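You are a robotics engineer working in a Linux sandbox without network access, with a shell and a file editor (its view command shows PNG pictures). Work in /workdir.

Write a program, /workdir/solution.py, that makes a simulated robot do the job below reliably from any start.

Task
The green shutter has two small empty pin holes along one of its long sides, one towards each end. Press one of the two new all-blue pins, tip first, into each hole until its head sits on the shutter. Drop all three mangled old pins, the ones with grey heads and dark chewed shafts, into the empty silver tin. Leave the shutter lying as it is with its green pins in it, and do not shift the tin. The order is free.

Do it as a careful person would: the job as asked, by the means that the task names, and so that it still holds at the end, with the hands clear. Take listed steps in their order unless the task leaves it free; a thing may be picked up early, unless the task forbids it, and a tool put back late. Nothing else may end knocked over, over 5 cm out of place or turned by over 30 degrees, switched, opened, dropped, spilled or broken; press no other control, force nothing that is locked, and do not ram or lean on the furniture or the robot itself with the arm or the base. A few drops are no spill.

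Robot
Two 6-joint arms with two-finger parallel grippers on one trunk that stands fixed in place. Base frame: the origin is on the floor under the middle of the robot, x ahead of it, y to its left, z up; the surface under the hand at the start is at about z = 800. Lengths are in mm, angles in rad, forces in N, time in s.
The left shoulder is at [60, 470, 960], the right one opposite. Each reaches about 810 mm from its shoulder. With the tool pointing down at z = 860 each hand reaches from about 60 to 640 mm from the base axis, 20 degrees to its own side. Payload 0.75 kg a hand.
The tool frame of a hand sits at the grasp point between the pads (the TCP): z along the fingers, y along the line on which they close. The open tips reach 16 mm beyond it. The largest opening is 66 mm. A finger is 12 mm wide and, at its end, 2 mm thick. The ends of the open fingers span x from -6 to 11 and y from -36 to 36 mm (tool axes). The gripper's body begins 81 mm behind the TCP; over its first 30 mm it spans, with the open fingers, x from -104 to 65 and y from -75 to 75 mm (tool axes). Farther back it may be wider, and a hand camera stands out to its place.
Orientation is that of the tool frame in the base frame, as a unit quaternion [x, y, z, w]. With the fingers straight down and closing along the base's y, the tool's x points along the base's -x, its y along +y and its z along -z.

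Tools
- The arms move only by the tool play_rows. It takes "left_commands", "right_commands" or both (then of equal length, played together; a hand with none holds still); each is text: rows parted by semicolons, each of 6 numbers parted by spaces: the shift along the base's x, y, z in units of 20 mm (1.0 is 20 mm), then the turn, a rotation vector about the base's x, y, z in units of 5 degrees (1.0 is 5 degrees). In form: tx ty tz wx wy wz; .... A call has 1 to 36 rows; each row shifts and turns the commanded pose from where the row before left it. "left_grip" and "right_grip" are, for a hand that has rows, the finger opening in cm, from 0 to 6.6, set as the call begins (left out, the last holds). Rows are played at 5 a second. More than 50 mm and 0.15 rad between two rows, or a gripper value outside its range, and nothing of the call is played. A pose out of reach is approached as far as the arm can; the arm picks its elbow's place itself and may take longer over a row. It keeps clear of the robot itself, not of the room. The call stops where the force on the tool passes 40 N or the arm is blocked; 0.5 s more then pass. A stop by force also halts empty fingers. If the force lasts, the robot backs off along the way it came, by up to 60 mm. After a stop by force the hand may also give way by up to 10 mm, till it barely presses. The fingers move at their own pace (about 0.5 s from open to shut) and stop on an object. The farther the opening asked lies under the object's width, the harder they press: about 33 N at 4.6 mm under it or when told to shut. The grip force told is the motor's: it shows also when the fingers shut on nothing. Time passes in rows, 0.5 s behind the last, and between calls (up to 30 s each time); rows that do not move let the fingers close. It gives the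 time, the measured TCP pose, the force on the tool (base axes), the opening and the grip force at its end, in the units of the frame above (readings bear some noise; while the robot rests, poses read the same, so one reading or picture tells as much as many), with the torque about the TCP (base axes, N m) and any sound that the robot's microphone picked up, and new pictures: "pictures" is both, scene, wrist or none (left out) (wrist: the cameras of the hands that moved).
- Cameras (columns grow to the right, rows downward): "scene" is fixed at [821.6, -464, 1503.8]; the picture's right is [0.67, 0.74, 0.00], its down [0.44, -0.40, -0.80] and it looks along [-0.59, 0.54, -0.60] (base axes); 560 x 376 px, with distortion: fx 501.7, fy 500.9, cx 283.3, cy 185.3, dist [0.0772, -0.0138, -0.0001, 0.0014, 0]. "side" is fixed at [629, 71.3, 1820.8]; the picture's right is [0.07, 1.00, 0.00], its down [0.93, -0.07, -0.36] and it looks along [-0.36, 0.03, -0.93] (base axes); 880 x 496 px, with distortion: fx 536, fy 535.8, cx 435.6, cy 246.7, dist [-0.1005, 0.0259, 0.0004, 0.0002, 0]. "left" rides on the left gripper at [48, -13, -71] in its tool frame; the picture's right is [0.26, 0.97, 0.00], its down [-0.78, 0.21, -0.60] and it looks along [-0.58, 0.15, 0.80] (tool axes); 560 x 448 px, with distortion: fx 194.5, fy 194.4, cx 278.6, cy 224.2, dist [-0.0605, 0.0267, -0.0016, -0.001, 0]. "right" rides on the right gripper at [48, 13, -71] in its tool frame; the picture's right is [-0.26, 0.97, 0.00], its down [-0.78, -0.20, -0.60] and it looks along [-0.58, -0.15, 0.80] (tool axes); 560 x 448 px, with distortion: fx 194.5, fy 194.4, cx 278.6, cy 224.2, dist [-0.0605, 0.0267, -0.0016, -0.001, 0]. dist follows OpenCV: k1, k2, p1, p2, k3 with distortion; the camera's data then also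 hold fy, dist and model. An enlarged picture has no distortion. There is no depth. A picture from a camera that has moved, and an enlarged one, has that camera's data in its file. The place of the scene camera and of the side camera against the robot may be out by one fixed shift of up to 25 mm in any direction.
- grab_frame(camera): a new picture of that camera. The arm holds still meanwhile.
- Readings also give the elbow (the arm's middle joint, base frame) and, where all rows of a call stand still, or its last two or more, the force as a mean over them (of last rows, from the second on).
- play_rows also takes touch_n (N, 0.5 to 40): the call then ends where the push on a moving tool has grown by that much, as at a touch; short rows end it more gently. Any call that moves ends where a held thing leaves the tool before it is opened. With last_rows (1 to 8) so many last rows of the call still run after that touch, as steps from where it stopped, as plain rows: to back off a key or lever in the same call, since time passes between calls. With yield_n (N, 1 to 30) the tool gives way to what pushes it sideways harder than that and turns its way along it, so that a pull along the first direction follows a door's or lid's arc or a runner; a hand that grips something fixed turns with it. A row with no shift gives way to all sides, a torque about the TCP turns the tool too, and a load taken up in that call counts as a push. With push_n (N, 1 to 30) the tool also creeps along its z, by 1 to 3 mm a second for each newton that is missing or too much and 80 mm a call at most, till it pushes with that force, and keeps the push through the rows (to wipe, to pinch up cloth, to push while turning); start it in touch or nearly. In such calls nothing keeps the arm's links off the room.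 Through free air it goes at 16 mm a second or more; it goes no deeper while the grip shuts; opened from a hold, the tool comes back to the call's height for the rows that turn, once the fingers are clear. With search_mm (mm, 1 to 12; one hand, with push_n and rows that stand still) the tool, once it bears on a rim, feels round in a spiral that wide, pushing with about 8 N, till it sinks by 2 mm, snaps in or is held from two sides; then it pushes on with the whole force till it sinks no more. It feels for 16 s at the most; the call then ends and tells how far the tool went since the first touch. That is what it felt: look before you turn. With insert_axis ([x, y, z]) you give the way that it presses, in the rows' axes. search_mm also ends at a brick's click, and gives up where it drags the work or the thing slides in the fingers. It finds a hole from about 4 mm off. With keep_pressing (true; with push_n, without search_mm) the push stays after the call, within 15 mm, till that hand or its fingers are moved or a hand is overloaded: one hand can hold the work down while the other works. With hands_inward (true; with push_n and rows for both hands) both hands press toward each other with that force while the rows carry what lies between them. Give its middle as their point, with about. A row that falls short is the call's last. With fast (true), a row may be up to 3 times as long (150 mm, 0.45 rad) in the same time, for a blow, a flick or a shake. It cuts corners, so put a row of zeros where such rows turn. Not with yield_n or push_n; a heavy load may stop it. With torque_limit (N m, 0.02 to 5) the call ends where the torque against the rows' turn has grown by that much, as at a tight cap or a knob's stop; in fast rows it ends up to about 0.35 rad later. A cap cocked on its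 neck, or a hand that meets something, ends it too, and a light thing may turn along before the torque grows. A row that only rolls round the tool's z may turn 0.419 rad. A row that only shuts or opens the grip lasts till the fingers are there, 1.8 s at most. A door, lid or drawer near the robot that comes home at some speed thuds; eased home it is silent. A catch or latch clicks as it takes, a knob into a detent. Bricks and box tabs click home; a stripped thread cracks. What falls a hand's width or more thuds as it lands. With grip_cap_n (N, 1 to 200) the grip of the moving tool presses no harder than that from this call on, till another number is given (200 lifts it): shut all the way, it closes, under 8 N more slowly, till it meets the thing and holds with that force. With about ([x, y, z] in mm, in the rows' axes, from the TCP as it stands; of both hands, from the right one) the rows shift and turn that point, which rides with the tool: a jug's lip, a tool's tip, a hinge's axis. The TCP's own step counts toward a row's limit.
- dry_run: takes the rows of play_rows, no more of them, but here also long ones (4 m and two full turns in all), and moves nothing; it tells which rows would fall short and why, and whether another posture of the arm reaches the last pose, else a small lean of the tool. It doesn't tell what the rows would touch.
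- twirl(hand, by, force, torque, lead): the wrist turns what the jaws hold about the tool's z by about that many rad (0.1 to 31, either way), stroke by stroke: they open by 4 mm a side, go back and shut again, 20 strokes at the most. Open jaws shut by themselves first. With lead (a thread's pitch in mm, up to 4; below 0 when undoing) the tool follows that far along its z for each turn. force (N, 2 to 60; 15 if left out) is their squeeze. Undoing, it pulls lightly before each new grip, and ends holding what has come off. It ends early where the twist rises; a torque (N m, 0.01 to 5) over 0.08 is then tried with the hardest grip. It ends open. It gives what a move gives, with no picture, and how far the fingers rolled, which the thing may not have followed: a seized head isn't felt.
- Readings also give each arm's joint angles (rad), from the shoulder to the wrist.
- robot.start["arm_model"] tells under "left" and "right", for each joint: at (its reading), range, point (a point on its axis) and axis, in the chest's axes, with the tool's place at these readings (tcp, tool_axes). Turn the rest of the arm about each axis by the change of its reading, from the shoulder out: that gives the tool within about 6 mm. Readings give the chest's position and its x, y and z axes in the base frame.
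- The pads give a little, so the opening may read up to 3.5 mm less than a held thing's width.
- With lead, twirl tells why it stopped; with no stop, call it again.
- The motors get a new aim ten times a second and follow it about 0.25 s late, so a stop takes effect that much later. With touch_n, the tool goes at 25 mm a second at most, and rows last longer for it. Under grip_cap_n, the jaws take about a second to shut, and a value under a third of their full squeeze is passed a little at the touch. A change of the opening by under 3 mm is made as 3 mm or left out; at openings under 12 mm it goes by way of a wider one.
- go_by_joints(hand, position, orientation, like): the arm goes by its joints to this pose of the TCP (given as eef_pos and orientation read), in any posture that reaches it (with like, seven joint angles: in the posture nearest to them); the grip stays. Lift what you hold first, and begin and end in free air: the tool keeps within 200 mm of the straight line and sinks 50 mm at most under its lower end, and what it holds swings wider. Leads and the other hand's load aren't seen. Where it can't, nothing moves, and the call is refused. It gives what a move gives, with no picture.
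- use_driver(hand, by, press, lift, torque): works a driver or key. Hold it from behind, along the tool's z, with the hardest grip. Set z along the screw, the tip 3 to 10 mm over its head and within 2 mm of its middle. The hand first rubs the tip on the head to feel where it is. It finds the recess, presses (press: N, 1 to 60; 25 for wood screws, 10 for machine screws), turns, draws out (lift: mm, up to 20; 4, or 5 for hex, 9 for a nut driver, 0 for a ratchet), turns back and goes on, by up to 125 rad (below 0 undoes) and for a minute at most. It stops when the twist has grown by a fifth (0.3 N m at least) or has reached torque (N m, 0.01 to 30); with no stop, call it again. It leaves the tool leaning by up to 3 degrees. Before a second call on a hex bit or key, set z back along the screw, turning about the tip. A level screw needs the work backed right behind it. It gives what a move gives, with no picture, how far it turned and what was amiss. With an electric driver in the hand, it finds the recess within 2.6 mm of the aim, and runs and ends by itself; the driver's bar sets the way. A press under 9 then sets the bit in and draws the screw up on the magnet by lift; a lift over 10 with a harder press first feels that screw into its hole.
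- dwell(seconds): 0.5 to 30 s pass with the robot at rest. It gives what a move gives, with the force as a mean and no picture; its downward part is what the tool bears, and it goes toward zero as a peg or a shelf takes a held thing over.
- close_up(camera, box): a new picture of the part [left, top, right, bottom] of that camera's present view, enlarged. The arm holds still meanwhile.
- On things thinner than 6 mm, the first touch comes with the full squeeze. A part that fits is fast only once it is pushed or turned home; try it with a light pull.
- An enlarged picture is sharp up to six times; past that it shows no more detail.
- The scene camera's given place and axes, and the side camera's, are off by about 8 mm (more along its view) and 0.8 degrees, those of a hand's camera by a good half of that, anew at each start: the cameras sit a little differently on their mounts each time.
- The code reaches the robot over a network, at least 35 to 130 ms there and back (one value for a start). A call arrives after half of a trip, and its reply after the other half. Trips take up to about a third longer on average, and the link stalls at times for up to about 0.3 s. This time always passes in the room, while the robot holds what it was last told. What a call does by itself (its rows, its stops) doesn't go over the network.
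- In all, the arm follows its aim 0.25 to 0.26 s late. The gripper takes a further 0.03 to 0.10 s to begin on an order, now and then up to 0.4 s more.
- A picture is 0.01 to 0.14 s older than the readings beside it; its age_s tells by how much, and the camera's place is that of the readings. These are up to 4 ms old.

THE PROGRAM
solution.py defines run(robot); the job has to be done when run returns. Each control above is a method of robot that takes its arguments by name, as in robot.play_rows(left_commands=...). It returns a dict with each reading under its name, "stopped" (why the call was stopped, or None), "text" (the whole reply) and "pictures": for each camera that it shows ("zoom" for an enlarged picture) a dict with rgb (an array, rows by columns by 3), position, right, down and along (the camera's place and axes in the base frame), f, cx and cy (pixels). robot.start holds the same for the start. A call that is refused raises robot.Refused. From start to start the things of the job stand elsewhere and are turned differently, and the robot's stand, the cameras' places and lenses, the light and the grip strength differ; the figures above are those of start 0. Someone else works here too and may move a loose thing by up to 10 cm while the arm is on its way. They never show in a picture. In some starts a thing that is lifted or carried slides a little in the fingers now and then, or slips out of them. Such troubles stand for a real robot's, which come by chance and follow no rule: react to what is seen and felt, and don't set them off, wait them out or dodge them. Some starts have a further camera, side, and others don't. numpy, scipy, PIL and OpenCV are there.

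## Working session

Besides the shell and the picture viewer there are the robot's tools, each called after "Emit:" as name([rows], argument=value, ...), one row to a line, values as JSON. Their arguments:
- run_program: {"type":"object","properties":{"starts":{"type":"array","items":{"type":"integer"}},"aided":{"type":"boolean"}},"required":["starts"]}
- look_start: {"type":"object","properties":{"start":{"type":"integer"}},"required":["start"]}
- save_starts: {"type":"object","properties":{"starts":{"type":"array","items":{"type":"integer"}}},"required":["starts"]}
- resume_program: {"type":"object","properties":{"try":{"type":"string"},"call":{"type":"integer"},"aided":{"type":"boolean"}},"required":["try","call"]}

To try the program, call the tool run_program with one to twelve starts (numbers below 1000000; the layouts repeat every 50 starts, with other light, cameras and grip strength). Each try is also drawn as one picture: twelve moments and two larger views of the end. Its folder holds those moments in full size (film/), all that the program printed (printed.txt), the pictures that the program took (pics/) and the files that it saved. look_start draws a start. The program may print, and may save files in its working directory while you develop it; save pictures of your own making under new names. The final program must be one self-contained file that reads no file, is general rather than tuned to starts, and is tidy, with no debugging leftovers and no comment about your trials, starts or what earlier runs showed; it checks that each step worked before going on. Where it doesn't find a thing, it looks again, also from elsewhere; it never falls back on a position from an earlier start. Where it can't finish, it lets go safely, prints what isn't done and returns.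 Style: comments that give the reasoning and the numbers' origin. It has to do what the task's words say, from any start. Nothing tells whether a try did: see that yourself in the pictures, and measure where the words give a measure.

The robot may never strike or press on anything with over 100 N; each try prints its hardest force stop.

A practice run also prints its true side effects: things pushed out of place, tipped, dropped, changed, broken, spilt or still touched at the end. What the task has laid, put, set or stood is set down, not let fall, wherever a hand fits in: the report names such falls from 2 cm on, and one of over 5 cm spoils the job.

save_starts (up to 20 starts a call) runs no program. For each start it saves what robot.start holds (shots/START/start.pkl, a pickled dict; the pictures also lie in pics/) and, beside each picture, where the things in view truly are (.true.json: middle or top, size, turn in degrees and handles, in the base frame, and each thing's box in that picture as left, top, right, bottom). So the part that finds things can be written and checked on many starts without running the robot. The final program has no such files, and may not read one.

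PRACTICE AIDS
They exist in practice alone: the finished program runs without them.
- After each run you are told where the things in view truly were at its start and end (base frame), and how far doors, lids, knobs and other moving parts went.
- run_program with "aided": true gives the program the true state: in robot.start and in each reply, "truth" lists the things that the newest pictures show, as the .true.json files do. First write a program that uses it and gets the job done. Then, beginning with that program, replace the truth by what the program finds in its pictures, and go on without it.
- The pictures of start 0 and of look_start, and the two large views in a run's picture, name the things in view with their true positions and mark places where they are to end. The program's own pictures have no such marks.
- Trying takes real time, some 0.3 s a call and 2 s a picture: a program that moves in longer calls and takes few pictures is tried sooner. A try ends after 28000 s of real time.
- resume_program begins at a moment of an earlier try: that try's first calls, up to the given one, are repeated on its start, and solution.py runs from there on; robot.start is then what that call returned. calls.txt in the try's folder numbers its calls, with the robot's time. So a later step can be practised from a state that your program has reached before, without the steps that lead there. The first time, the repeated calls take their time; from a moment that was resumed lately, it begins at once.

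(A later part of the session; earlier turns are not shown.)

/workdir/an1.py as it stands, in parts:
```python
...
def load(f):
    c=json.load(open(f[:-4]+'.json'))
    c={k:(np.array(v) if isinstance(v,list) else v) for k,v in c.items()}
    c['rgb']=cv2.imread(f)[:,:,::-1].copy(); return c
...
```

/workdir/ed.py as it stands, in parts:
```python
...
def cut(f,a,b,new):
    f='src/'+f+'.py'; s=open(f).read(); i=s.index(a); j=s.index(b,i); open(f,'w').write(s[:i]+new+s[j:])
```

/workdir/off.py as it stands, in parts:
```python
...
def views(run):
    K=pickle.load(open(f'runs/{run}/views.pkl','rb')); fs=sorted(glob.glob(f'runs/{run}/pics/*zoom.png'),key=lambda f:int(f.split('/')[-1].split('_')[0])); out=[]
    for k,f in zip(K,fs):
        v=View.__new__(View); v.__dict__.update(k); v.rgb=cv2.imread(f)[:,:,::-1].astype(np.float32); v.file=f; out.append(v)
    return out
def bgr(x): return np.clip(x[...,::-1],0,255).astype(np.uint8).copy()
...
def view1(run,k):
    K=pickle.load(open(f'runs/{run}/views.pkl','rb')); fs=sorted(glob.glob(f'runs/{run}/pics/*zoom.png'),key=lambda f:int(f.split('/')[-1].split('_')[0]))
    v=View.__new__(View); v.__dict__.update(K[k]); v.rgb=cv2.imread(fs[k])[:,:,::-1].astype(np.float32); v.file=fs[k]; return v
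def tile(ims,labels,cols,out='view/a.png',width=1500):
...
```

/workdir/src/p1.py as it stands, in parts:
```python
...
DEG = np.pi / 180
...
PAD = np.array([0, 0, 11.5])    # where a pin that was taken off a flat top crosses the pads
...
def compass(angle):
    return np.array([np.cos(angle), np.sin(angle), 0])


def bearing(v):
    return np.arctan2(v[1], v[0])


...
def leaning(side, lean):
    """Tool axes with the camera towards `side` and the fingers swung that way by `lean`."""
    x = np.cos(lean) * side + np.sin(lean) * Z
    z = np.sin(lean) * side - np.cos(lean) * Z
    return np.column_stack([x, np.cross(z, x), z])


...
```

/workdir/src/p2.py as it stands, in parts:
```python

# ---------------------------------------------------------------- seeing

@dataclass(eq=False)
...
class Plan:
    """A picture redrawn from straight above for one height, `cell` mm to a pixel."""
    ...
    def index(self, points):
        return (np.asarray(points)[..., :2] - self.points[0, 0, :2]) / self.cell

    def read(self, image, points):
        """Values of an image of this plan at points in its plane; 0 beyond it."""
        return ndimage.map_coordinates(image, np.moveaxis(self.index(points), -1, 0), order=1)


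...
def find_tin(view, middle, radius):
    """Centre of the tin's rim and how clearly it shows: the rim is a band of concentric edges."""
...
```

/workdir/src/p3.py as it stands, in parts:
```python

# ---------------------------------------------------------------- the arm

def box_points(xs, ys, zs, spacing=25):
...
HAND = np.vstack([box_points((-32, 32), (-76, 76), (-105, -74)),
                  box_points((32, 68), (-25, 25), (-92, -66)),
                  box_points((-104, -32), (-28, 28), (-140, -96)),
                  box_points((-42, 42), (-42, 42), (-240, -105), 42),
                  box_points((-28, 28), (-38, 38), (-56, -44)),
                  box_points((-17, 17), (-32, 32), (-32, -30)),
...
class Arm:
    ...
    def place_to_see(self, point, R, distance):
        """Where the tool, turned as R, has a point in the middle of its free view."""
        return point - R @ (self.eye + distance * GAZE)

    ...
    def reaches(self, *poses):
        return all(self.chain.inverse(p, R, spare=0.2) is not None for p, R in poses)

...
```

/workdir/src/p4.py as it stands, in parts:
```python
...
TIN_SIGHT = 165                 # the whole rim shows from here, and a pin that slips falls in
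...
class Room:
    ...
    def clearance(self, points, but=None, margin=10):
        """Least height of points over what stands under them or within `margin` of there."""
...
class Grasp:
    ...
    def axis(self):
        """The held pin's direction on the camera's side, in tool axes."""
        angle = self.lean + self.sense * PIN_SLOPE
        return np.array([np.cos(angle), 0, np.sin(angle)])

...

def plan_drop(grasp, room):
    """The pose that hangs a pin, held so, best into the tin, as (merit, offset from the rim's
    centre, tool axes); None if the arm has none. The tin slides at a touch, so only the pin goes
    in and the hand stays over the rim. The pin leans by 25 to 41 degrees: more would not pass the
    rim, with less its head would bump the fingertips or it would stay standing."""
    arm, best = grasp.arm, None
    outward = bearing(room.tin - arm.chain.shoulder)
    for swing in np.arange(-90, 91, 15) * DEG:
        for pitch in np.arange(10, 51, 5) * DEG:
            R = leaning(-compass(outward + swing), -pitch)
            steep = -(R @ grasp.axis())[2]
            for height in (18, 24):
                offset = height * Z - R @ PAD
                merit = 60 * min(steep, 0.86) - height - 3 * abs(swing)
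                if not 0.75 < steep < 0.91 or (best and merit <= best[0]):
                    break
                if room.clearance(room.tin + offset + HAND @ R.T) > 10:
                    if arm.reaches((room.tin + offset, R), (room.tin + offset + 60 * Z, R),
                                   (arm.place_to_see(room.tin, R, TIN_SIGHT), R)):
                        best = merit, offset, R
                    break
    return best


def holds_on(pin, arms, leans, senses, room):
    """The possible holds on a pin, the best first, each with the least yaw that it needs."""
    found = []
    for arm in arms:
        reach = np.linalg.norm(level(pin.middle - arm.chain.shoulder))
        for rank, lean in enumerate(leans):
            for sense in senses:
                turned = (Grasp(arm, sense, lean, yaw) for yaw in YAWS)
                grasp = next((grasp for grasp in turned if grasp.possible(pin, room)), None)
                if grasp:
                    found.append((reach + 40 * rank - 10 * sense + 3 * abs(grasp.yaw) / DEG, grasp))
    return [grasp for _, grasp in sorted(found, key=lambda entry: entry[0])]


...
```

```bash
cd /workdir && sed -n 1,290p src/p5.py
```

```text
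# ---------------------------------------------------------------- the steps of the job

DOWN = leaning(-X, 0)


def park(arm, room):
    """Up and out to the arm's own side, clear of the work and of the other arm."""
    if not arm.parked:
        arm.travel(np.array([260, 580 * arm.side, 1060.0]), DOWN, room)
        arm.parked = True


def hover(arm, room, point, R, distance):
    arm.travel(arm.place_to_see(point, R, distance), R, room)


def wide_views(arm):
    """The upper half of the camera's picture, which the fingers leave free, in two enlargements."""
    rows, columns = arm.lens["rgb"].shape[:2]
    return [arm.look([left * columns, 0, (left + 0.56) * columns, 0.56 * rows]) for left in (0, 0.44)]


def calibrate_eye(arm):
    """Learn how the camera sits on its mount. Of pictures from several places the brightest
    counts in each pixel, which leaves the dark fingers and no dark line behind them."""
    box = arm.frame(arm.point(FINGERTIP), 42)
    view = arm.look(box)
    for shift in ([17, 0, 0], [11, -19 * arm.side, 0], [23, -13 * arm.side, 0], [15, -25 * arm.side, 0]):
        arm.step(np.array(shift, float))
        view.rgb = np.maximum(view.rgb, arm.look(box).rgb)
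        eye = find_eye(view)
        if eye is not None:
            arm.eye = eye
            return


def measure_hole(arm, near, radius):
    """Centre and normal of the empty hole near a point, or None."""
    view = arm.look_at(near, radius)
    spots = find_holes(view, near, 2 * radius)
    # A hole that the pin partly covers isn't found as a spot, but can still be fitted.
    found = fit_hole(view, spots[0] if spots else near)
    # The readings are never 12 degrees out; such a spot is no hole in a level top.
    return found if found and found[1][2] > np.cos(12 * DEG) else None


def locate_hole(arm, room):
    """Find the hole on an arm's side, and learn by it how the tool is tilted."""
    arm.travel(np.array([400, 580 * arm.side, SHUTTER_TOP + 170]), DOWN, room)
    calibrate_eye(arm)
    for x, y in ((440, 540), (440, 400), (440, 680), (540, 540), (350, 540), (540, 400), (540, 680)):
        above = np.array([x, y * arm.side, SHUTTER_TOP])
        arm.travel(above + 170 * Z, DOWN, room)
        for spot in [spot for view in wide_views(arm) for spot in find_holes(view, above, 280)]:
            # From the side, at 45 degrees, the hole's outline shows a tilt best.
            p = spot + [-15, -105 * arm.side, 110] - DOWN @ arm.eye
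            if spot[1] * arm.side < 0 or not arm.reaches((p, DOWN)):
                continue
            arm.travel(p, DOWN, room)
            found = measure_hole(arm, spot, 45)
            found = found and measure_hole(arm, found[0], 18)
            if found and abs(found[0][2] - SHUTTER_TOP) < 25:
                room.holes[arm.name] = arm.set_level(*found)
                log("HOLE", arm.name, room.holes[arm.name])  #D
                return
    raise Setback("no hole found")


def survey(arm, room, stations):
    """Look down from above these (distance before the shutter's edge, y) for pins and the tin."""
    for before, y in stations:
        target = np.array([room.edge(y) - before, y, TABLE if before > 0 else SHUTTER_TOP - 30])
        if not arm.reaches((arm.place_to_see(target, DOWN, 330), DOWN)):
            continue
        hover(arm, room, target, DOWN, 330)
        for view in wide_views(arm):
            room.note_tin(*find_tin(view, view.position, 260))
            for floor in (TABLE, SHUTTER_TOP):
                room.note_pins(find_pins(view, view.position, 300, floor))


def locate_tin(arm, room, R, distance):
    """Measure the tin afresh, with the tool turned as R. True if it stood where it was thought to."""
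    hover(arm, room, room.tin, R, distance)
    view = arm.look_at(room.tin, 100)
    centre, score = find_tin(view, room.tin, 170)
    rim = fit_tin(view, centre) if score > 0.2 else None
    log("   tin", centre, "%.2f" % score, rim)  #D
    if rim is None or abs(rim[2] - TIN_TOP) > 25:
        y, room.tin, room.tin_score = room.tin[1], None, 0
        survey(arm, room, [(110, y + 70 * arm.side), (110, y - 70 * arm.side)])
        if room.tin is None:
            raise Setback("tin not seen")
        return False
    moved, room.tin = np.linalg.norm(rim - room.tin), rim
    return moved < 20


def check_hold(arm):
    """The shaft reads about 6.5 mm; empty fingers read 0, and the head over 12."""
    if not 2.5 < arm.gap < 10:
        raise Setback("no pin's shaft in the fingers")


def touch_down(arm, floor):
    """Set the fingertips on a flat top, and take the pressure off again."""
    if not arm.feel_down(FINGERTIP, floor - 25):
        raise Setback("nothing under the fingers")
    arm.step(5 * Z)


def let_go(arm, opening, away):
    arm.grasp = arm.pin = None
    arm.grip(opening)
    arm.step(60 * away, pace=9)


def pick(grasp, pin, room):
    """Take a pin off the flat, looking at it twice on the way."""
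    arm = grasp.arm
    for distance in (200, 150, 150, 150):
        hover(arm, room, pin.middle, grasp.pose(pin)[1], distance)
        view = arm.look_at(pin.middle, 0.55 * distance)
        seen = [other for other in find_pins(view, pin.middle, 160, pin.floor, least=0.3)
                if other.new == pin.new and room.may_lie(other)]
        room.pins.remove(pin)
        if not seen:
            raise Setback("pin not there")
        nearest = min(seen, key=lambda other: np.linalg.norm(other.middle - pin.middle))
        was, pin = pin, replace(fit_pin(view, nearest), tries=pin.tries)
        room.pins = [other for other in room.pins if np.linalg.norm(level(other.middle - pin.middle)) > 20] + [pin]
        log("   fitted", pin.middle, bearing(pin.way) / DEG)  #D
        shift = np.linalg.norm(level(pin.middle - was.middle))
        if (shift > 25 or pin.way @ was.way < 0.95) and not grasp.possible(pin, room):
            raise Setback("pin has moved")
        if distance < 200 and shift < 10:
            break
    p, R = grasp.pose(pin)
    arm.step(p + 32 * Z - arm.aim_p, rotvec(R @ arm.aim_R.T), pace=12, grip=OPENING)
    arm.step(-16 * Z, pace=6)
    arm.settle(level(p) + arm.p[2] * Z, R, within=3, tries=2)
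    touch_down(arm, pin.floor)
    log("   grasp error", (arm.p - p) @ R)  #D
    room.pins.remove(pin)
    arm.grasp, arm.pin = grasp.squared(), pin
    arm.grip(0)
    arm.step(55 * Z, pace=8)
    check_hold(arm)


def lay(arm, place, room):
    """Set the held pin down. One that has turned in the fingers turns back on the flat."""
    p, R = arm.grasp.pose(place)
    arm.travel(p + 60 * Z, R, room)
    arm.step(-25 * Z, pace=8)
    touch_down(arm, place.floor)
    let_go(arm, OPENING, Z)
    room.pins.append(place)


def drop_in_tin(arm, room):
    """Hang the held pin into the tin and open the fingers."""
    for distance in TIN_SIGHT + np.array([0, 0, 30, 30]):
        plan = plan_drop(arm.grasp, room)
        if plan is None:
            raise Setback("tin out of reach")
        _, offset, R = plan
        log("   drop", plan[0], offset, R[:, 2] * 10)  #D
        if locate_tin(arm, room, R, distance):
            break
    else:
        raise Setback("tin not seen twice in one place")
    p = room.tin + offset
    arm.step(p + 35 * Z - arm.p, pace=10)
    arm.settle(p + 30 * Z, R, within=4, tries=2)
    arm.step(p - arm.p, pace=6)
    check_hold(arm)
    let_go(arm, 26, Z)      # wide enough for the head to pass


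class Insertion:
    """Sets the held new pin into a hole.

    The pin's end is blunt and has 0.4 mm of play, while the joints stick and slip by about
    1 mm. So the pin comes down leaning, with the low edge of its end dipping into the hole,
    and a roll of the wrist, the finest move there is, draws it on to the hole's far wall and
    stands it up. It leans against the pads, since it would pivot between them the other way.
    """

    LEAN = 15 * DEG
    SHORT = 1.3         # how far before the hole's centre the tip comes down

    def __init__(self, arm, room):
        self.arm, self.room = arm, room
        self.tip = PAD + (PIN_LENGTH - GRASP_FROM_HEAD) * arm.grasp.axis()
        self.creep = 0.0    # how far ahead of its aim the tip comes to bear; learnt on the way
        self.hole = room.holes[self.arm.name]
        for angle in (45, 55, 35, 65, 75):
            self.ahead = compass(-self.arm.side * angle * DEG)
            self.sweep = -self.arm.side * np.cross(Z, self.ahead)    # towards the shutter's edge
            poses = [self.pose(height * Z, lean) for height in (-25, 55) for lean in (0, self.LEAN)]
            if self.arm.reaches(*poses):
                break
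        self.axes = np.array([self.sweep, self.ahead, Z])

    def pose(self, offset, lean):
        """The tool's pose with the tip at an offset from the hole and the pin's top leaning
        the way of the sweep."""
        axis = unit(self.tip - PAD)
        R = leaning(-self.ahead, np.arctan2(axis[2], axis[0]) - np.pi / 2)
        R = turn(np.cross(R @ axis, -Z)) @ R
        R = turn(R[:, 2] * -lean / (np.cross(R[:, 2], R @ axis) @ self.sweep)) @ R
        return self.hole + offset - R @ self.tip, R

    def offset(self):
        """The tip's place from the hole's centre: along the sweep, ahead and up."""
        return self.axes @ (self.arm.point(self.tip) - self.hole)

    def moves_tip(self, row):
        """How a small row moves the tip: along the sweep, ahead and up."""
        return self.axes @ (row[:3] + np.cross(row[3:], self.arm.R @ self.tip))

    def shoulder_row(self):
        """1 mm down by the shoulder alone, so that the other joints stay stuck where they are."""
        row = self.arm.jacobian()[:, 1]
        return row / -self.moves_tip(row)[2]

    def roll_row(self):
        """1 mm along the sweep by the wrist's roll alone."""
        row = np.r_[0, 0, 0, self.arm.R[:, 2]]
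        return row / self.moves_tip(row)[0]

    def landing(self):
        """Where along the sweep the tip would come down from here, and how far ahead of the
        hole's centre the roll would then take it."""
        at = self.offset()
        at += max(at[2] - 1, 0) * self.moves_tip(self.shoulder_row())
        return at[0], at[1] - at[0] * self.moves_tip(self.roll_row())[1]

    def see_tip(self):
        tip = find_tip(self.arm.look_at(self.arm.point(self.tip), 20), self.tip)
        log("   tip", tip)  #D
        if tip is None:
            raise Setback("pin askew in the fingers")
        return tip

    def take_tip(self, tip):
        """Go on with this tip, unless the pin has slid or turned so far that the hand would
        meet the shutter or leave its reach."""
        self.tip, free = tip, tip - PAD
        if not (24 < np.linalg.norm(free) < 56 and 22 * DEG < np.arctan2(free[2], free[0]) < 62 * DEG):
            raise Setback("pin askew in the fingers")

    def approach(self):
        """Come over the hole, and see how the pin has stood the carrying. The camera sees the tip
        30 degrees under the level and nothing under 52; the first station puts the hole midway,
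        as the readings' tilt may differ by 7 degrees from that in the last posture."""
        arm = self.arm
        for offset, radius in (([0, -12, 35], 35), ([-30, -50, 45], 60), ([30, -70, 70], 90)):
            pose = self.pose(offset @ self.axes, 0)
            arm.travel(*pose, self.room)
            arm.settle(*pose, within=6, tries=1)
            check_hold(arm)
            found = measure_hole(arm, self.hole, radius)
            found = found and measure_hole(arm, found[0], 18)
            if found:
                self.hole = arm.set_level(*found)
                self.take_tip(self.see_tip())
                return
        raise Setback("hole not seen")

    def stand_beside(self):
        """Stand the tip on the shutter 11 mm from the hole, where the frame is still flat."""
        arm, offset = self.arm, 20 * Z - 11 * self.sweep
        p, R = self.pose(offset, 0)
        arm.step(p - arm.p, rotvec(R @ arm.R.T), pace=8)
        self.see_hole(25)
        p, R = self.pose(offset, 0)
        arm.settle(level(p) + arm.p[2] * Z, R, within=2, tries=2)
        arm.step((12 - self.offset()[2]) * Z, pace=4)
        if not arm.feel_down(self.tip, self.hole[2] - 16, self.shoulder_row()):
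            raise Setback("nothing under the tip")

    def gauge(self):
        """A tip that stands beside the hole lies in the plane that the hole's outline gives, which
        fixes its distance from the camera on the hole's own scale. Returns by how much that has
        corrected the tip."""
        arm = self.arm
```

```bash
cd /workdir && sed -n 290,560p src/p5.py; cat src/dev.py; cat ed.py
```

```text
        arm = self.arm
        for _ in range(3):
            self.stand_beside()
            found = measure_hole(arm, self.hole, 20)
            log("   gauge", self.offset(), found)  #D
            if found:
                break
            self.lift(self.offset()[2] + 5)
        else:
            raise Setback("hole not seen")
        self.hole = arm.set_level(*found)
        # The end's middle stays about 0.3 mm up, as the pin is never quite upright.
        plane, up = (self.hole + 0.3 * Z - arm.p) @ arm.R - arm.eye, arm.R[2]
        self.lift(self.offset()[2] + 5)
        sight, was = self.see_tip() - arm.eye, self.tip
        self.take_tip(arm.eye + sight * (plane @ up) / (sight @ up))
        log("   gauged tip", self.tip, "hole", self.hole, self.offset())  #D
        return np.linalg.norm(self.tip - was)

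    def lift(self, height):
        """Raise the tip by the shoulder alone. In a straight lift the lighter joints would go
        first and drag the shutter, which slides under some 7 N."""
        for _ in range(16):
            if self.offset()[2] > height:
                return
            self.arm.play([-2 * self.shoulder_row()] * 2 + [np.zeros(6)])

    def see_hole(self, radius=12):
        found = measure_hole(self.arm, self.hole, radius)
        log("   hole again", found and self.axes @ (found[0] - self.hole))  #D
        if found:
            self.hole = found[0]

    def aim(self, bias):
        """Hang the leaning pin some 4 mm over where it is to come down."""
        arm = self.arm
        p, R = self.pose(-self.SHORT * self.sweep + max(self.offset()[2], 6) * Z, self.LEAN)
        arm.step(p - arm.p, rotvec(R @ arm.R.T), pace=5)
        self.see_hole()
        for _ in range(20):
            (along, ahead), height = self.landing(), self.offset()[2]
            error = np.array([along + self.SHORT, ahead - bias])
            log("   hover", self.offset(), "error", error)  #D
            if abs(error[0]) < 1 and abs(error[1]) < 0.45 and height < 6:
                return
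            sink = min(height - 4, 4) if abs(height - 4) > 1.5 else 0
            arm.step(-np.r_[0.8 * error, sink] @ self.axes)

    def land(self, bias):
        """Set the pin on the hole's rim so that the sweep will pass `bias` ahead of the centre.
        A landing costs the shutter nothing, so it is repeated till the picture shows a good one.
        It ends by height: a push big enough to be felt would make the pin stick on the rim."""
        for last in (False, False, False, True):
            self.aim(bias - self.creep)
            self.arm.feel_down(self.tip, self.hole[2] + 2.2, self.shoulder_row())
            self.arm.feel_down(self.tip, self.hole[2] + 0.7, self.shoulder_row() / 2)
            self.see_hole()
            along, ahead = self.landing()
            log("LANDED", self.arm.name, self.offset(), "miss %.2f creep %.2f" % (ahead, self.creep))  #D
            self.creep += 0.5 * np.clip(ahead - bias, -1.5, 1.5)
            if last or self.offset()[2] < -1.5 or (abs(ahead - bias) < 0.7 and -3.5 < along < 0.3):
                return
            self.lift(3)

    def attempt(self, bias):
        """One try at the hole. True if the pin went in."""
        arm = self.arm
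        self.land(bias)
        down = self.offset(); land = self.landing()  #D
        # Aimed 2 mm past the centre, the soft joints hold the tip on the far wall with about 3 N.
        arm.play([(self.roll_row() * (2 - self.offset()[0]) + self.shoulder_row()) / 8] * 8 + [np.zeros(6)])
        swept = self.offset()  #D
        upright = rotvec(self.pose(0 * Z, 0)[1] @ arm.R.T)
        shift = (np.eye(3) - turn(upright)) @ arm.R @ self.tip - 1.5 * self.sweep - 5 * Z
        arm.play([np.r_[shift, upright] / 8] * 8 + [np.zeros(6)])
        up = self.offset()  #D
        arm.feel_down(self.tip, self.hole[2] - 23)
        log("ATTEMPT", arm.name, "OK" if self.offset()[2] < -7 else "--", "bias", bias, "miss %.2f" % land[1], "down", down, "swept", swept, "up", up, "end", self.offset())  #D
        return self.offset()[2] < -7

    def run(self):
        """Leaves the pin standing in the hole and the hand clear."""
        self.approach()
        for bias in (-0.4, -0.4, -1.1, 0.3, -0.4, -1.7, 1.0):
            # A tip that was far off means that the pin stood askew on its edge.
            if self.gauge() > 4:
                self.gauge()
            if self.attempt(bias):
                self.arm.step(2 * Z)
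                let_go(self.arm, OPENING, -self.arm.R[:, 2])
                return
            self.lift(6)
            check_hold(self.arm)
        raise Setback("pin would not go in")


def see_head(arm, room):
    """The head of the pin in this arm's hole, seen from 125 mm; None if there is none."""
    hole = room.holes[arm.name]
    arm.travel(arm.place_to_see(hole, DOWN, 220), DOWN, room, margin=PIN_LENGTH + 10)
    head = find_head(arm.look_at(hole, 45), hole)
    log("   head", head)  #D
    if head is not None:
        hover(arm, room, head, DOWN, 125)
        head = find_head(arm.look_at(head, 25), head - 3 * Z)
        log("   head", head)  #D
    return head


def press(arm, head):
    """Push a pin home with the shut fingertips, with up to 35 N; push fits take 30 N at most.
    True if it was heard to snap in."""
    p = head - DOWN @ FINGERTIP
    arm.sounds = ""
    arm.step(p + 32 * Z - arm.p, pace=10, grip=0)
    arm.step(p + 14 * Z - arm.p, pace=6)
    arm.settle(level(p) + arm.p[2] * Z, DOWN, tries=3)
    arm.feel_down(FINGERTIP, SHUTTER_TOP - 20)
    log("   on head", arm.point(FINGERTIP) - head)  #D
    for _ in range(30):
        snapped = "snap" in arm.sounds or "click" in arm.sounds
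        if arm.force[2] > (24 if snapped else 33):
            break
        arm.step(-3 * Z, pace=2)
    log("PRESSED", snapped, arm.point(FINGERTIP) - head)  #D
    arm.step((arm.p[2] - arm.aim_p[2] + 50) * Z, pace=8)
    return snapped


# ---------------------------------------------------------------- the job

class Job:
    """Works in rounds: look for what is left, and deal with all that is found."""

    # Stations of a search as (distance before the shutter's edge, distance from its middle): the
    # strip where the pins lie; for a pin that has strayed, its other parts and the shutter's top.
    STRIP = [(95, 360), (95, 100)]
    WIDER = [(130, 560), (60, 240), (130, -20), (-110, 200), (-110, 480)]
    WIDEST = [(40, 640), (40, 440), (160, 300), (20, 60), (-200, 60), (-200, 400)]
    ROUNDS = (STRIP, STRIP, WIDER, STRIP, WIDEST, STRIP, WIDER, WIDEST, STRIP)
    PATIENCE = 8    # setbacks

    def __init__(self, robot):
        self.room = Room()
        self.arms = [Arm(robot, name) for name in ("left", "right")]
        self.arm = self.arms[0]     # the one at work
        self.dropped = self.setbacks = 0
        self.filled, self.seated = set(), set()     # holes, by the arms on their sides

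    def use(self, arm):
        """Make an arm the one at work, with the other out of its way."""
        for self.arm in self.arms:
            if self.arm is not arm:
                park(self.arm, self.room)
        self.arm = arm
        return arm

    def guarded(self, step, *arguments):
        """Take a step; after a setback, get the hand free again."""
        for _ in range(4):
            try:
                return step(*arguments)
            except Setback as setback:
                log("SETBACK", setback)  #D
                self.setbacks += 1
                step, arguments = self.recover, ()

    def recover(self):
        """Lift the hand clear and lay down what it still holds, so that it can be taken anew."""
        arm, room = self.arm, self.room
        arm.step(max(TIN_TOP + 70 - arm.p[2], 50) * Z, pace=8)
        if arm.pin and arm.gap > 1.5:
            places = (place for place in free_places(arm.pin, room) if arm.grasp.possible(place, room))
            lay(arm, next(places, arm.pin), room)
        arm.pin = arm.grasp = None

    def find_hole(self, arm):
        self.use(arm).grip(66)
        locate_hole(arm, self.room)

    def search(self, arm, stations):
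        survey(self.use(arm), self.room, [(before, self.room.middle() + arm.side * y) for before, y in stations])

    def handle(self, pin, variant):
        """Finish with a pin, or else lay it where that can be done."""
        room = self.room
        finishers = [arm for arm in self.arms if not (pin.new and arm in self.filled)]
        grasps = grasps_for(pin, finishers, room)
        if not grasps:
            grasp, place = plan_relay(pin, self.arms, finishers, room)
            log("RELAY", pin.middle, grasp and (grasp.arm.name, grasp.sense, grasp.lean / DEG, grasp.yaw / DEG, place.middle))  #D
            if grasp:
                self.use(grasp.arm)
                pick(grasp, pin, room)
                lay(grasp.arm, place, room)
            return
        grasp = grasps[variant % len(grasps)]
        arm = self.use(grasp.arm)
        log("PIN", pin.middle, bool(pin.new), arm.name, grasp.sense, grasp.lean / DEG, grasp.yaw / DEG)  #D
        pick(grasp, pin, room)
        if pin.new:
            self.filled.add(arm)    # even if the pin gets lost: it may have dropped into the hole
            skew = arm.skew
            try:
                Insertion(arm, room).run()
            finally:
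                arm.set_skew(skew)  # the tilt learnt there holds for that posture alone
        else:
            drop_in_tin(arm, room)
            self.dropped += 1

    def seat(self, arm):
        for _ in range(2):
            head = see_head(self.use(arm), self.room)
            if head is None:
                self.filled.discard(arm)
                return
            if press(arm, head):
                self.seated.add(arm)
                return

    def seat_all(self):
        for arm in self.filled - self.seated:
            self.guarded(self.seat, arm)

    def work(self):
        room = self.room
        for count, stations in enumerate(self.ROUNDS):
            self.seat_all()
            for arm in self.arms:
                if arm not in self.filled:
                    self.guarded(self.find_hole, arm)
            if len(room.holes) < 2:
                continue
            room.pins = []
            for arm in sorted(self.arms, key=lambda arm: arm.parked):
                self.guarded(self.search, arm, stations)
            log("ROOM", count, room.tin, [(pin.middle, round(bearing(pin.way) / DEG), bool(pin.new)) for pin in room.pins])  #D
            if not self.undone():
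                return
            while room.tin is not None and any(pin.tries < 3 for pin in room.pins):
                if self.setbacks > self.PATIENCE:
                    return
                # The old pins go first, as they would be in the hand's way at the new ones.
                pin = min(room.pins, key=lambda pin: (pin.tries, pin.new, pin.middle[1] * -self.arm.side))
                pin.tries += 1
                self.guarded(self.handle, pin, (count + pin.tries - 1) // 2)
                if pin.new:
                    self.seat_all()

    def undone(self):
        left = max(3 - self.dropped, sum(not pin.new for pin in self.room.pins))
        return ([f"{left} of the old pins not known to be in the tin"] * (left > 0)
                + [f"the {arm.name} pin was not heard to snap in" if arm in self.filled
                   else f"no pin in the {arm.name} hole" for arm in self.arms if arm not in self.seated])


def run(robot):
    job = Job(robot)
    job.work()
    for job.arm in job.arms:
        job.guarded(park, job.arm, job.room)
    for item in job.undone():
        print("Not done:", item)
    log("END", job.undone())  #D

import pickle
np.set_printoptions(precision=1, suppress=True, linewidth=220)
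LOGF = open("log.txt", "w")
KEPT = []
def log(*a): print(*a, file=LOGF, flush=True)
def keep(arm, view):
    KEPT.append(dict(name=arm.name, p=arm.p, R=arm.R, gap=arm.gap, eye=arm.eye, position=view.position, axes=view.axes, focal=view.focal, centre=view.centre))
    log("   pic", len(KEPT) - 1)
    pickle.dump(KEPT, open("views.pkl", "wb"))
def true(arm, name=None):
    t = arm.robot.grab_frame(camera=arm.name).get("truth", [])
    return [(x["name"][:7], x.get("centre"), x.get("tilt"), x.get("yaw")) for x in t if name is None or name in x["name"]]
def sub(f,a,b):
    f='src/'+f+'.py'; s=open(f).read(); assert s.count(a)==1,(f,a,s.count(a)); open(f,'w').write(s.replace(a,b))
def cut(f,a,b,new):
    f='src/'+f+'.py'; s=open(f).read(); i=s.index(a); j=s.index(b,i); open(f,'w').write(s[:i]+new+s[j:])
```

```bash
cd /workdir && cp solution.py sol_run024.py && cat src/p1.py src/p2.py src/p3.py src/p4.py src/p5.py src/dev.py > /tmp/cur.py && diff /tmp/cur.py solution.py; cat summ.py; cat off.py
```

```text
311,325d310
< def fit_circle(view, edge, radius):
<     """Centre, normal and misfits (mm) of a nearly level circle from points on the sight lines to
<     it: the cone of sight through a circle of known size fixes both its distance and its tilt."""
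<     def flat(tilt):
<         d = (edge - view.position) @ turn([tilt[0], tilt[1], 0])
<         return d[:, :2] / -d[:, 2:]
< 
<     first = flat([0, 0])
<     fit = optimize.least_squares(lambda x: np.linalg.norm(flat(x) - x[2:4], axis=1) / x[4] - 1,
<                                  [0, 0, *(first.min(axis=0) + first.max(axis=0)) / 2, np.ptp(first, axis=0).max() / 2],
<                                  loss="soft_l1", f_scale=0.01)
<     axes = turn([*fit.x[:2], 0])
<     return view.position + axes @ np.r_[fit.x[2:4], -1] * radius / fit.x[4], axes @ Z, np.abs(fit.fun) * radius
< 
< 
327,329c312,314
<     """Centre and normal of the rim from its outer edge, where bare metal gives way to the orange
<     worktop (or its mirror image in the tin's wall). None if too little of it shows."""
<     angles, radii = np.arange(0, 360, 4) * DEG, np.arange(TIN_OUTER - 10, TIN_OUTER + 12, 0.25)
---
>     """The rim's centre from its outer edge, where bare metal gives way to the orange worktop
>     (or its mirror image in the tin's wall); the rim's apparent size gives its distance."""
>     angles, radii = np.arange(0, 360, 4) * DEG, np.arange(TIN_OUTER - 10, TIN_OUTER + 10, 0.25)
335,342c320,327
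<     edge = points[np.arange(len(angles)), rise.argmax(axis=1)][good]
<     for limit in (2.5, 1.2, 1.2):
<         if len(edge) < 30:
<             return None
<         centre, normal, misfits = fit_circle(view, edge, TIN_OUTER)
<         edge = edge[misfits < limit]
<     view.edge = edge  #D
<     return centre, normal
---
>     edge = points[np.arange(len(angles)), rise.argmax(axis=1)][good, :2]
>     if len(edge) < 30:
>         return None
>     fit = optimize.least_squares(lambda x: np.linalg.norm(edge - x[:2], axis=1) - x[2],
>                                  [*centre[:2], TIN_OUTER], loss="cauchy", f_scale=0.7)
>     if np.sum(np.abs(fit.fun) < 1.2) < 30:
>         return None
>     return view.position + (np.r_[fit.x[:2], centre[2]] - view.position) * TIN_OUTER / fit.x[2]
366c351,352
<     """Centre and normal of a hole from its outline. None if too little of it shows."""
---
>     """Centre and normal of a hole from its outline: the cone of sight through a circle
>     of known size fixes both. None if too little of the outline shows."""
379,380c365,378
<     centre, normal, misfits = fit_circle(view, edge[good], HOLE_RADIUS)
<     return (centre, normal) if np.median(misfits) < 0.13 else None
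---
>     rays = edge[good] - view.position
> 
>     def flat(tilt):
>         d = rays @ turn([tilt[0], tilt[1], 0])
>         return d[:, :2] / -d[:, 2:]
> 
>     first = flat([0, 0])
>     fit = optimize.least_squares(lambda x: np.linalg.norm(flat(x) - x[2:4], axis=1) / x[4] - 1,
>                                  [0, 0, *first.mean(axis=0), 1.41 * first.std(axis=0).mean()],
>                                  loss="soft_l1", f_scale=0.02)
>     if np.median(np.abs(fit.fun)) > 0.03:
>         return None
>     axes = turn([*fit.x[:2], 0])
>     return view.position + axes @ np.r_[fit.x[2:4], -1] * HOLE_RADIUS / fit.x[4], axes @ Z
import sys,glob,re
for d in sorted(glob.glob('runs/%s_*'%sys.argv[1]),key=lambda d:int(d.split('start')[-1].split('_')[0])):
    try: L=open(d+'/log.txt').read().splitlines()
    except: print(d,'no log'); continue
    pat=sys.argv[2] if len(sys.argv)>2 else '^(SETBACK|END|RELAY|ATTEMPT|PRESSED)'
    t=[l for l in L if re.match(r'[lr] t',l)]
    print('==',d[5:],t[-1].split()[1] if t else '')
    for l in L:
        if re.search(pat,l): print('  ',re.sub(r' +',' ',l.replace('array',''))[:int(sys.argv[3]) if len(sys.argv)>3 else 150])
import pickle,glob,time,sys
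from sheet import sheet
exec(open('src/p1.py').read()+open('src/p2.py').read())
np.set_printoptions(precision=1, suppress=True, linewidth=220)
def log(*a): pass
def views(run):
    K=pickle.load(open(f'runs/{run}/views.pkl','rb')); fs=sorted(glob.glob(f'runs/{run}/pics/*zoom.png'),key=lambda f:int(f.split('/')[-1].split('_')[0])); out=[]
    for k,f in zip(K,fs):
        v=View.__new__(View); v.__dict__.update(k); v.rgb=cv2.imread(f)[:,:,::-1].astype(np.float32); v.file=f; out.append(v)
    return out
def bgr(x): return np.clip(x[...,::-1],0,255).astype(np.uint8).copy()
import re
def before(run,pat):
    "index of the last picture before each log line that matches"
    out=[];k=None
    for l in open(f'runs/{run}/log.txt'):
        m=re.match(r'\s+pic (\d+)',l)
        if m: k=int(m.group(1))
        elif re.search(pat,l): out.append(k)
    return out
def view1(run,k):
    K=pickle.load(open(f'runs/{run}/views.pkl','rb')); fs=sorted(glob.glob(f'runs/{run}/pics/*zoom.png'),key=lambda f:int(f.split('/')[-1].split('_')[0]))
    v=View.__new__(View); v.__dict__.update(K[k]); v.rgb=cv2.imread(fs[k])[:,:,::-1].astype(np.float32); v.file=fs[k]; return v
def tile(ims,labels,cols,out='view/a.png',width=1500):
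    w=width//cols; h=int(w*0.8); T=[]
    for im,l in zip(ims,labels):
        s=min(w/im.shape[1],h/im.shape[0]); r=cv2.resize(im,None,fx=s,fy=s,interpolation=cv2.INTER_AREA)[:h,:w]
        t=np.zeros((h,w,3),np.uint8); t[:r.shape[0],:r.shape[1]]=r if r.ndim==3 else r[...,None]
        cv2.putText(t,str(l),(4,16),0,0.5,(255,255,255),1,cv2.LINE_AA); T.append(t)
    while len(T)%cols: T.append(np.zeros((h,w,3),np.uint8))
    cv2.imwrite(out,np.vstack([np.hstack(T[i:i+cols]) for i in range(0,len(T),cols)]))
```

```bash
cd /workdir && python3 - <<'E'
s=open('solution.py').read()
i=s.index("\n# ---------------------------------------------------------------- seeing")
j=s.index("\n# ---------------------------------------------------------------- the arm")
open('src/p2.py','w').write(s[i:j])
E
cat src/p1.py src/p2.py src/p3.py src/p4.py src/p5.py src/dev.py > /tmp/cur.py && diff /tmp/cur.py solution.py && echo same; cp -r src src_v3; ls runs | tail -12; ls runs/024_start17* 
```

```text
same
023_start6
023_start7
024_start17
024_start18
024_start19
024_start20
024_start21
024_start22
024_start23
024_start24
024_start25
024_start26
calls.txt
film
film.png
log.txt
pics
printed.txt
solution.py
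views.pkl
```

```bash
cd /workdir && cat runs/024_start17/printed.txt | head -40; python3 summ.py 024 '^PIN|drop' 120 | head -120; cat t9.py
```

```text
== 024_start17 t568.2
   PIN [312.5 285. 807. ] False left -1 20.0 0.0
    drop 32.814601836602556 [-3.1 7.5 26.1] [ 2.7 -6.5 -7.1]
    drop 32.814601836602556 [-2.9 7.6 26.1] [ 2.5 -6.6 -7.1]
   PIN [303. -52.9 807. ] False right 1 20.0 0.0
    drop 33.6 [-3. -6.8 26.8] [ 2.6 5.9 -7.7]
   PIN [ 301. -152.9 807. ] False right 1 20.0 0.0
    drop 33.6 [-3. -6.8 26.8] [ 2.6 5.9 -7.7]
   PIN [ 307. -341. 807.] True right 1 35.0 0.0
   PIN [311.5 446. 807. ] True left 1 35.0 0.0
== 024_start18 t566.1
   PIN [299.2 286.6 807. ] False left -1 20.0 0.0
    drop 32.814601836602556 [-2.4 7.8 26.1] [ 2.1 -6.8 -7.1]
   PIN [303.2 -57.4 807. ] False right 1 20.0 0.0
    drop 33.6 [-3. -6.7 26.8] [ 2.6 5.9 -7.7]
   PIN [ 321.2 -157.9 807. ] False right 1 20.0 0.0
    drop 33.6 [-2.9 -6.8 26.8] [ 2.5 5.9 -7.7]
   PIN [ 318.2 -344.9 807. ] True right 1 35.0 10.0
   PIN [311. 441. 807.] True left 1 35.0 0.0
== 024_start19 t567.1
   PIN [311.9 337.6 807. ] False left -1 20.0 0.0
    drop 32.0292036732051 [-1.1 8.1 26.1] [ 1. -7. -7.1]
   PIN [318.4 5.3 807. ] False right 1 20.0 0.0
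    drop 33.6 [-2.7 -6.9 26.8] [ 2.4 6. -7.7]
   PIN [ 317.4 -111.9 807. ] False right 1 20.0 0.0
    drop 33.6 [-2.8 -6.8 26.8] [ 2.4 5.9 -7.7]
   PIN [ 317.4 -297.9 807. ] True right 1 35.0 0.0
   PIN [313.9 495.6 807. ] True left 1 35.0 0.0
== 024_start20 t517.3
   PIN [302.6 283.1 807. ] False left -1 20.0 0.0
    drop 32.814601836602556 [-2.9 7.6 26.1] [ 2.5 -6.6 -7.1]
   PIN [293.2 -47.5 807. ] False right 1 20.0 0.0
    drop 33.6 [-2.9 -6.8 26.8] [ 2.6 5.9 -7.7]
   PIN [ 309.2 -162.2 807. ] False right 1 20.0 0.0
    drop 33.6 [-2.9 -6.8 26.8] [ 2.5 5.9 -7.7]
   PIN [ 319.2 -348.2 807. ] True right 1 35.0 0.0
   PIN [312.6 443.1 807. ] True left 1 35.0 0.0
== 024_start21 t512.1
   PIN [304.7 329.3 807. ] False left -1 20.0 0.0
    drop 32.814601836602556 [-3.5 7.3 26.1] [ 3. -6.4 -7.1]
    drop 32.814601836602556 [-3.8 7.2 26.1] [ 3.3 -6.2 -7.1]
   PIN [293.7 -19.7 807. ] False left -1 20.0 0.0
    drop 32.814601836602556 [-3.8 7.2 26.1] [ 3.3 -6.2 -7.1]
   PIN [ 308.7 -112.3 807. ] False right 1 10.0 0.0
    drop 33.6 [-3.4 -8.1 25.4] [ 3. 7.1 -6.4]
   PIN [ 310.7 -298.3 807. ] True right 1 35.0 0.0
   PIN [312.9 491. 807. ] True left 1 35.0 0.0
== 024_start22 t498.9
   PIN [308.3 289.2 807. ] False left -1 20.0 0.0
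    drop 32.0292036732051 [-1.4 8. 26.1] [ 1.2 -7. -7.1]
   PIN [311.4 -46.1 807. ] False right 1 20.0 0.0
    drop 33.6 [-2.9 -6.8 26.8] [ 2.5 5.9 -7.7]
   PIN [ 314. -166.2 807. ] False right 1 20.0 0.0
    drop 33.6 [-3. -6.7 26.8] [ 2.6 5.9 -7.7]
   PIN [ 313. -353.2 807. ] True right 1 35.0 0.0
   PIN [315.3 448.2 807. ] True left 1 35.0 0.0
== 024_start23 t526.4
   PIN [312.8 226.8 807. ] False left -1 20.0 0.0
    drop 32.0292036732051 [-0.6 8.1 26.1] [ 0.5 -7.1 -7.1]
   PIN [ 307. -100.5 807. ] False right 1 20.0 0.0
    drop 33.6 [-3.3 -6.6 26.8] [ 2.9 5.7 -7.7]
   PIN [ 308. -201.5 807. ] False right 1 20.0 0.0
    drop 33.6 [-3.3 -6.6 26.8] [ 2.9 5.7 -7.7]
   PIN [ 311.2 -391.6 807. ] True right 1 35.0 0.0
   PIN [313.6 392.2 807. ] True left 1 35.0 0.0
== 024_start24 t555.8
   PIN [307.1 340.3 807. ] False left -1 20.0 0.0
    drop 32.814601836602556 [-3.5 7.3 26.1] [ 3.1 -6.4 -7.1]
   PIN [317.1 -3.7 807. ] False right 1 10.0 0.0
    drop 33.6 [-3.1 -8.2 25.4] [ 2.7 7.2 -6.4]
   PIN [ 316.4 -104.4 807. ] False right 1 10.0 0.0
    drop 33.6 [-3.1 -8.3 25.4] [ 2.7 7.2 -6.4]
   PIN [ 314.4 -292.4 807. ] True right 1 35.0 10.0
   PIN [312.6 494.2 807. ] True left 1 35.0 0.0
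== 024_start25 t585.4
   PIN [311.2 292.6 807. ] False left -1 20.0 0.0
    drop 32.814601836602556 [-6.7 4.6 26.1] [ 5.8 -4. -7.1]
   PIN [301.3 -73.1 807. ] False right 1 10.0 0.0
    drop 33.6 [-3.2 -8.2 25.4] [ 2.8 7.1 -6.4]
   PIN [ 305.3 -177.1 807. ] False right 1 20.0 0.0
    drop 33.6 [-2.8 -6.8 26.8] [ 2.5 5.9 -7.7]
   PIN [ 308.5 -345.3 807. ] True right 1 35.0 0.0
   PIN [317.2 450.6 807. ] True left 1 35.0 0.0
== 024_start26 t525.2
   PIN [330.7 367. 807. ] False left -1 20.0 0.0
   PIN [311.7 18. 807. ] False left -1 10.0 0.0
    drop 30.95685618990505 [-7.5 4.7 25.4] [ 6.5 -4.1 -6.4]
    drop 30.95685618990505 [-7.1 5.3 25.4] [ 6.1 -4.6 -6.4]
   PIN [309.7 -46.6 807. ] False right 1 10.0 0.0
    drop 33.43003804212673 [-2.6 -7.7 26.1] [ 2.3 6.7 -7.1]
    drop 33.6 [-2.9 -8.3 25.4] [ 2.5 7.2 -6.4]
   PIN [ 312.7 -235.6 807. ] True right 1 35.0 0.0
   PIN [315. 551.5 807. ] True left 1 35.0 0.0
   PIN [319.1 396.2 794. ] False left -1 20.0 10.0
    drop 32.814601836602556 [-6.9 4.3 26.1] [ 6. -3.8 -7.1]
    drop 32.814601836602556 [-6.6 4.8 26.1] [ 5.7 -4.2 -7.1]
from off import *
import json
T={17:(317,115),18:(305,93),19:(306,135),20:(311,122),21:(326,172),22:(324,142),23:(332,70),24:(308,179),25:(303,156),26:(307,208)}
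for s,t in T.items():
    L=open(f'runs/024_start{s}/log.txt').read().splitlines(); out=[]
    for i,l in enumerate(L):
        if l.startswith('PIN'): pin=l.split(']')[1].split()[1:4]; y=l.split('[')[1].split()[1]
        m=re.match(r'   drop.*\] \[(.*)\]',l)
        if m: z=np.array(m.group(1).split(),float)/10; f=unit(level(z))
        m=re.match(r'   tin \[(.*?)\] (\S+) \[(.*)\]',l)
        if m: rim=np.array(m.group(3).split(),float); c=np.array(m.group(1).split(),float)
        m=re.match(r'[lr] t.* n4 is \[(.*?)\].*gap 2[56]',l)
        if m and pin[0] and 'False' in [x for x in L[:i] if x.startswith('PIN')][-1] and 'gap 2' not in L[i-1]:
            p=np.array(m.group(1).split(),float)+11.5*z-[*t,874]
            e=rim-[*t,874]; e2=c-[*t,874]
            out.append('%s%s pad f%+.0f s%+.0f h%.0f (plane f%+.0f)'%(pin[0][0],pin[1],p@f,p@np.cross(Z,f),p[2],e2@f))
    print(s,' | '.join(out))
```

```bash
cd /workdir && ls runs/024_start17/film; tail -c 1500 runs/024_start17/calls.txt; python3 - <<'E'
from off import *
ims=[];labs=[]
for s in range(17,27):
    f=sorted(glob.glob(f'runs/024_start{s}/film/*'))
    print(s,f[-3:])
E
```

```text
00_0s.png
01_24s.png
02_57s.png
03_81s.png
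04_113s.png
05_140s.png
06_185s.png
07_230s.png
08_286s.png
09_353s.png
10_462s.png
11_568s.png
66.1 s play_rows
324 467.3 s play_rows
325 468.6 s play_rows
326 468.7 s close_up
327 470.4 s play_rows
328 470.6 s close_up
329 471.7 s play_rows
330 472.8 s play_rows
331 473.8 s play_rows
332 475.0 s play_rows
333 476.3 s play_rows
334 477.7 s play_rows
335 478.9 s play_rows
336 479.1 s close_up
337 481.6 s play_rows
338 484.0 s play_rows
339 485.2 s play_rows
340 486.5 s play_rows
341 487.7 s play_rows
342 489.0 s play_rows
343 490.2 s play_rows
344 491.4 s play_rows
345 492.7 s play_rows
346 493.9 s play_rows
347 495.1 s play_rows
348 496.4 s play_rows
349 497.4 s play_rows
350 499.1 s play_rows
351 501.3 s play_rows
352 506.3 s play_rows
353 506.4 s close_up
354 508.5 s play_rows
355 508.6 s close_up
356 510.3 s play_rows
357 511.6 s play_rows
358 512.8 s play_rows
359 514.0 s play_rows
360 515.4 s play_rows
361 516.6 s play_rows
362 517.9 s play_rows
363 519.1 s play_rows
364 520.3 s play_rows
365 521.6 s play_rows
366 522.8 s play_rows
367 524.0 s play_rows
368 525.3 s play_rows
369 526.5 s play_rows
370 527.7 s play_rows
371 529.0 s play_rows
372 530.2 s play_rows
373 531.4 s play_rows
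374 532.7 s play_rows
375 534.0 s play_rows
376 535.2 s play_rows
377 537.8 s play_rows
378 541.3 s play_rows
379 541.4 s close_up
380 541.5 s close_up
381 546.0 s play_rows
382 546.2 s close_up
383 546.3 s close_up
384 552.5 s play_rows
385 556.3 s play_rows
386 556.5 s close_up
387 556.6 s close_up
388 561.1 s play_rows
389 561.2 s close_up
390 561.3 s close_up
391 568.2 s play_rows
17 ['runs/024_start17/film/09_353s.png', 'runs/024_start17/film/10_462s.png', 'runs/024_start17/film/11_568s.png']
18 ['runs/024_start18/film/09_387s.png', 'runs/024_start18/film/10_477s.png', 'runs/024_start18/film/11_566s.png']
19 ['runs/024_start19/film/09_390s.png', 'runs/024_start19/film/10_481s.png', 'runs/024_start19/film/11_567s.png']
20 ['runs/024_start20/film/09_352s.png', 'runs/024_start20/film/10_436s.png', 'runs/024_start20/film/11_517s.png']
21 ['runs/024_start21/film/09_345s.png', 'runs/024_start21/film/10_428s.png', 'runs/024_start21/film/11_512s.png']
22 ['runs/024_start22/film/09_324s.png', 'runs/024_start22/film/10_405s.png', 'runs/024_start22/film/11_499s.png']
23 ['runs/024_start23/film/09_350s.png', 'runs/024_start23/film/10_435s.png', 'runs/024_start23/film/11_526s.png']
24 ['runs/024_start24/film/09_351s.png', 'runs/024_start24/film/10_459s.png', 'runs/024_start24/film/11_556s.png']
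25 ['runs/024_start25/film/09_385s.png', 'runs/024_start25/film/10_477s.png', 'runs/024_start25/film/11_585s.png']
26 ['runs/024_start26/film/09_360s.png', 'runs/024_start26/film/10_443s.png', 'runs/024_start26/film/11_525s.png']
```

```bash
cd /workdir && cat > t10.py <<'E'
from off import *
T={17:(317,115),18:(305,93),19:(306,135),20:(311,122),21:(326,172),22:(324,142),23:(332,70),24:(308,179),25:(303,156),26:(307,208)}
ims=[];labs=[]
for s,t in T.items():
    run=f'024_start{s}'
    K=pickle.load(open(f'runs/{run}/views.pkl','rb'))
    best=None
    for k in range(len(K)-8,len(K)):
        v=view1(run,k)
        c,sc=find_tin(v,np.array([*t,874.]),60)
        if best is None or sc>best[0]: best=(sc,v,c)
    sc,v,c=best
    P=Plan(v,c,65,cell=0.35); ims.append(bgr(P.rgb)); labs.append(s)
tile(ims,labs,5)
E
python3 t10.py
```

```text
(no output)
```

View /workdir/view/a.png

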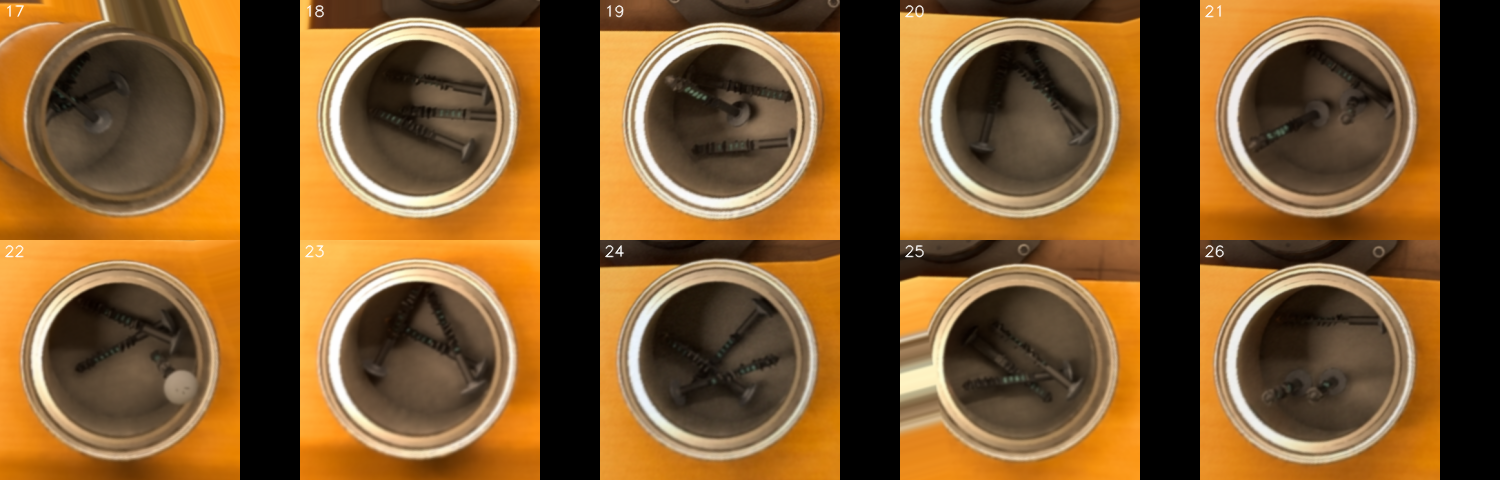

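```bash
cd /workdir && python3 - <<'E'
from ed import *
cut('p4','def plan_drop','def holds_on','''def plan_drop(grasp, room):
    """The pose that hangs a pin, held so, best over the tin, as (merit, offset from the rim's
    centre, tool axes); None if the arm has none. The tin slides at a touch, so only the pin's end
    dips in and the hand stays over the rim. A slope of 47 degrees passes the rim by 10 mm all
    round; a much steeper pin may stay standing, and would then be higher than the rim."""
    arm, best = grasp.arm, None
    outward = bearing(room.tin - arm.chain.shoulder)
    for swing in np.arange(-90, 91, 15) * DEG:
        for pitch in np.arange(0, 51, 5) * DEG:
            R = leaning(-compass(outward + swing), -pitch)
            slope = np.arcsin(-(R @ grasp.axis())[2]) / DEG
            for height in (24, 30):
                offset = height * Z - R @ PAD
                merit = -abs(slope - 47) - height - 3 * abs(swing)
                if not 42 < slope < 62 or (best and merit <= best[0]):
                    break
                if room.clearance(room.tin + offset + HAND @ R.T) > 10:
                    if arm.reaches((room.tin + offset, R), (room.tin + offset + 60 * Z, R),
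                                   (arm.place_to_see(room.tin, R, TIN_SIGHT), R)):
                        best = merit, offset, R
                    break
    return best


''')
E
cat t8.py | head -50
```

```text
import pickle
exec(open('solution.py').read().split('import pickle')[0])
def log(*a): pass
class Rb: pass
rb=Rb(); rb.start=pickle.load(open('shots/0/start.pkl','rb'))
arms=[Arm(rb,n) for n in ('left','right')]
for sx in (600,650):
  for sy in (0,100,150):
    for ty in (0,50,110):
      room=Room(); room.holes={'left':np.array([sx-167,sy+545,889.]),'right':np.array([sx-167,sy-545,889.])}
      room.tin=np.array([sx-290+25,sy+ty,874.])
      out=[]
      for y in (-206,-106,234,394,-394):
        pin=Pin(np.array([sx-290,sy+y,807.]),Y*(-1 if y<-300 else 1),abs(y)>300,800,0)
        room.pins=[pin]
        g=grasps_for(pin,arms,room)
        out.append('%2d'%len(g)+(' %s%+d l%d y%d'%(g[0].arm.name[0],g[0].sense,round(g[0].lean/DEG),round(g[0].yaw/DEG))+('' if pin.new else ' m%d'%plan_drop(g[0],room)[0]) if g else ' relay '+str(plan_relay(pin,arms,arms,room)[0] is not None)))
      print(sx,sy,ty,' | '.join(out))
```

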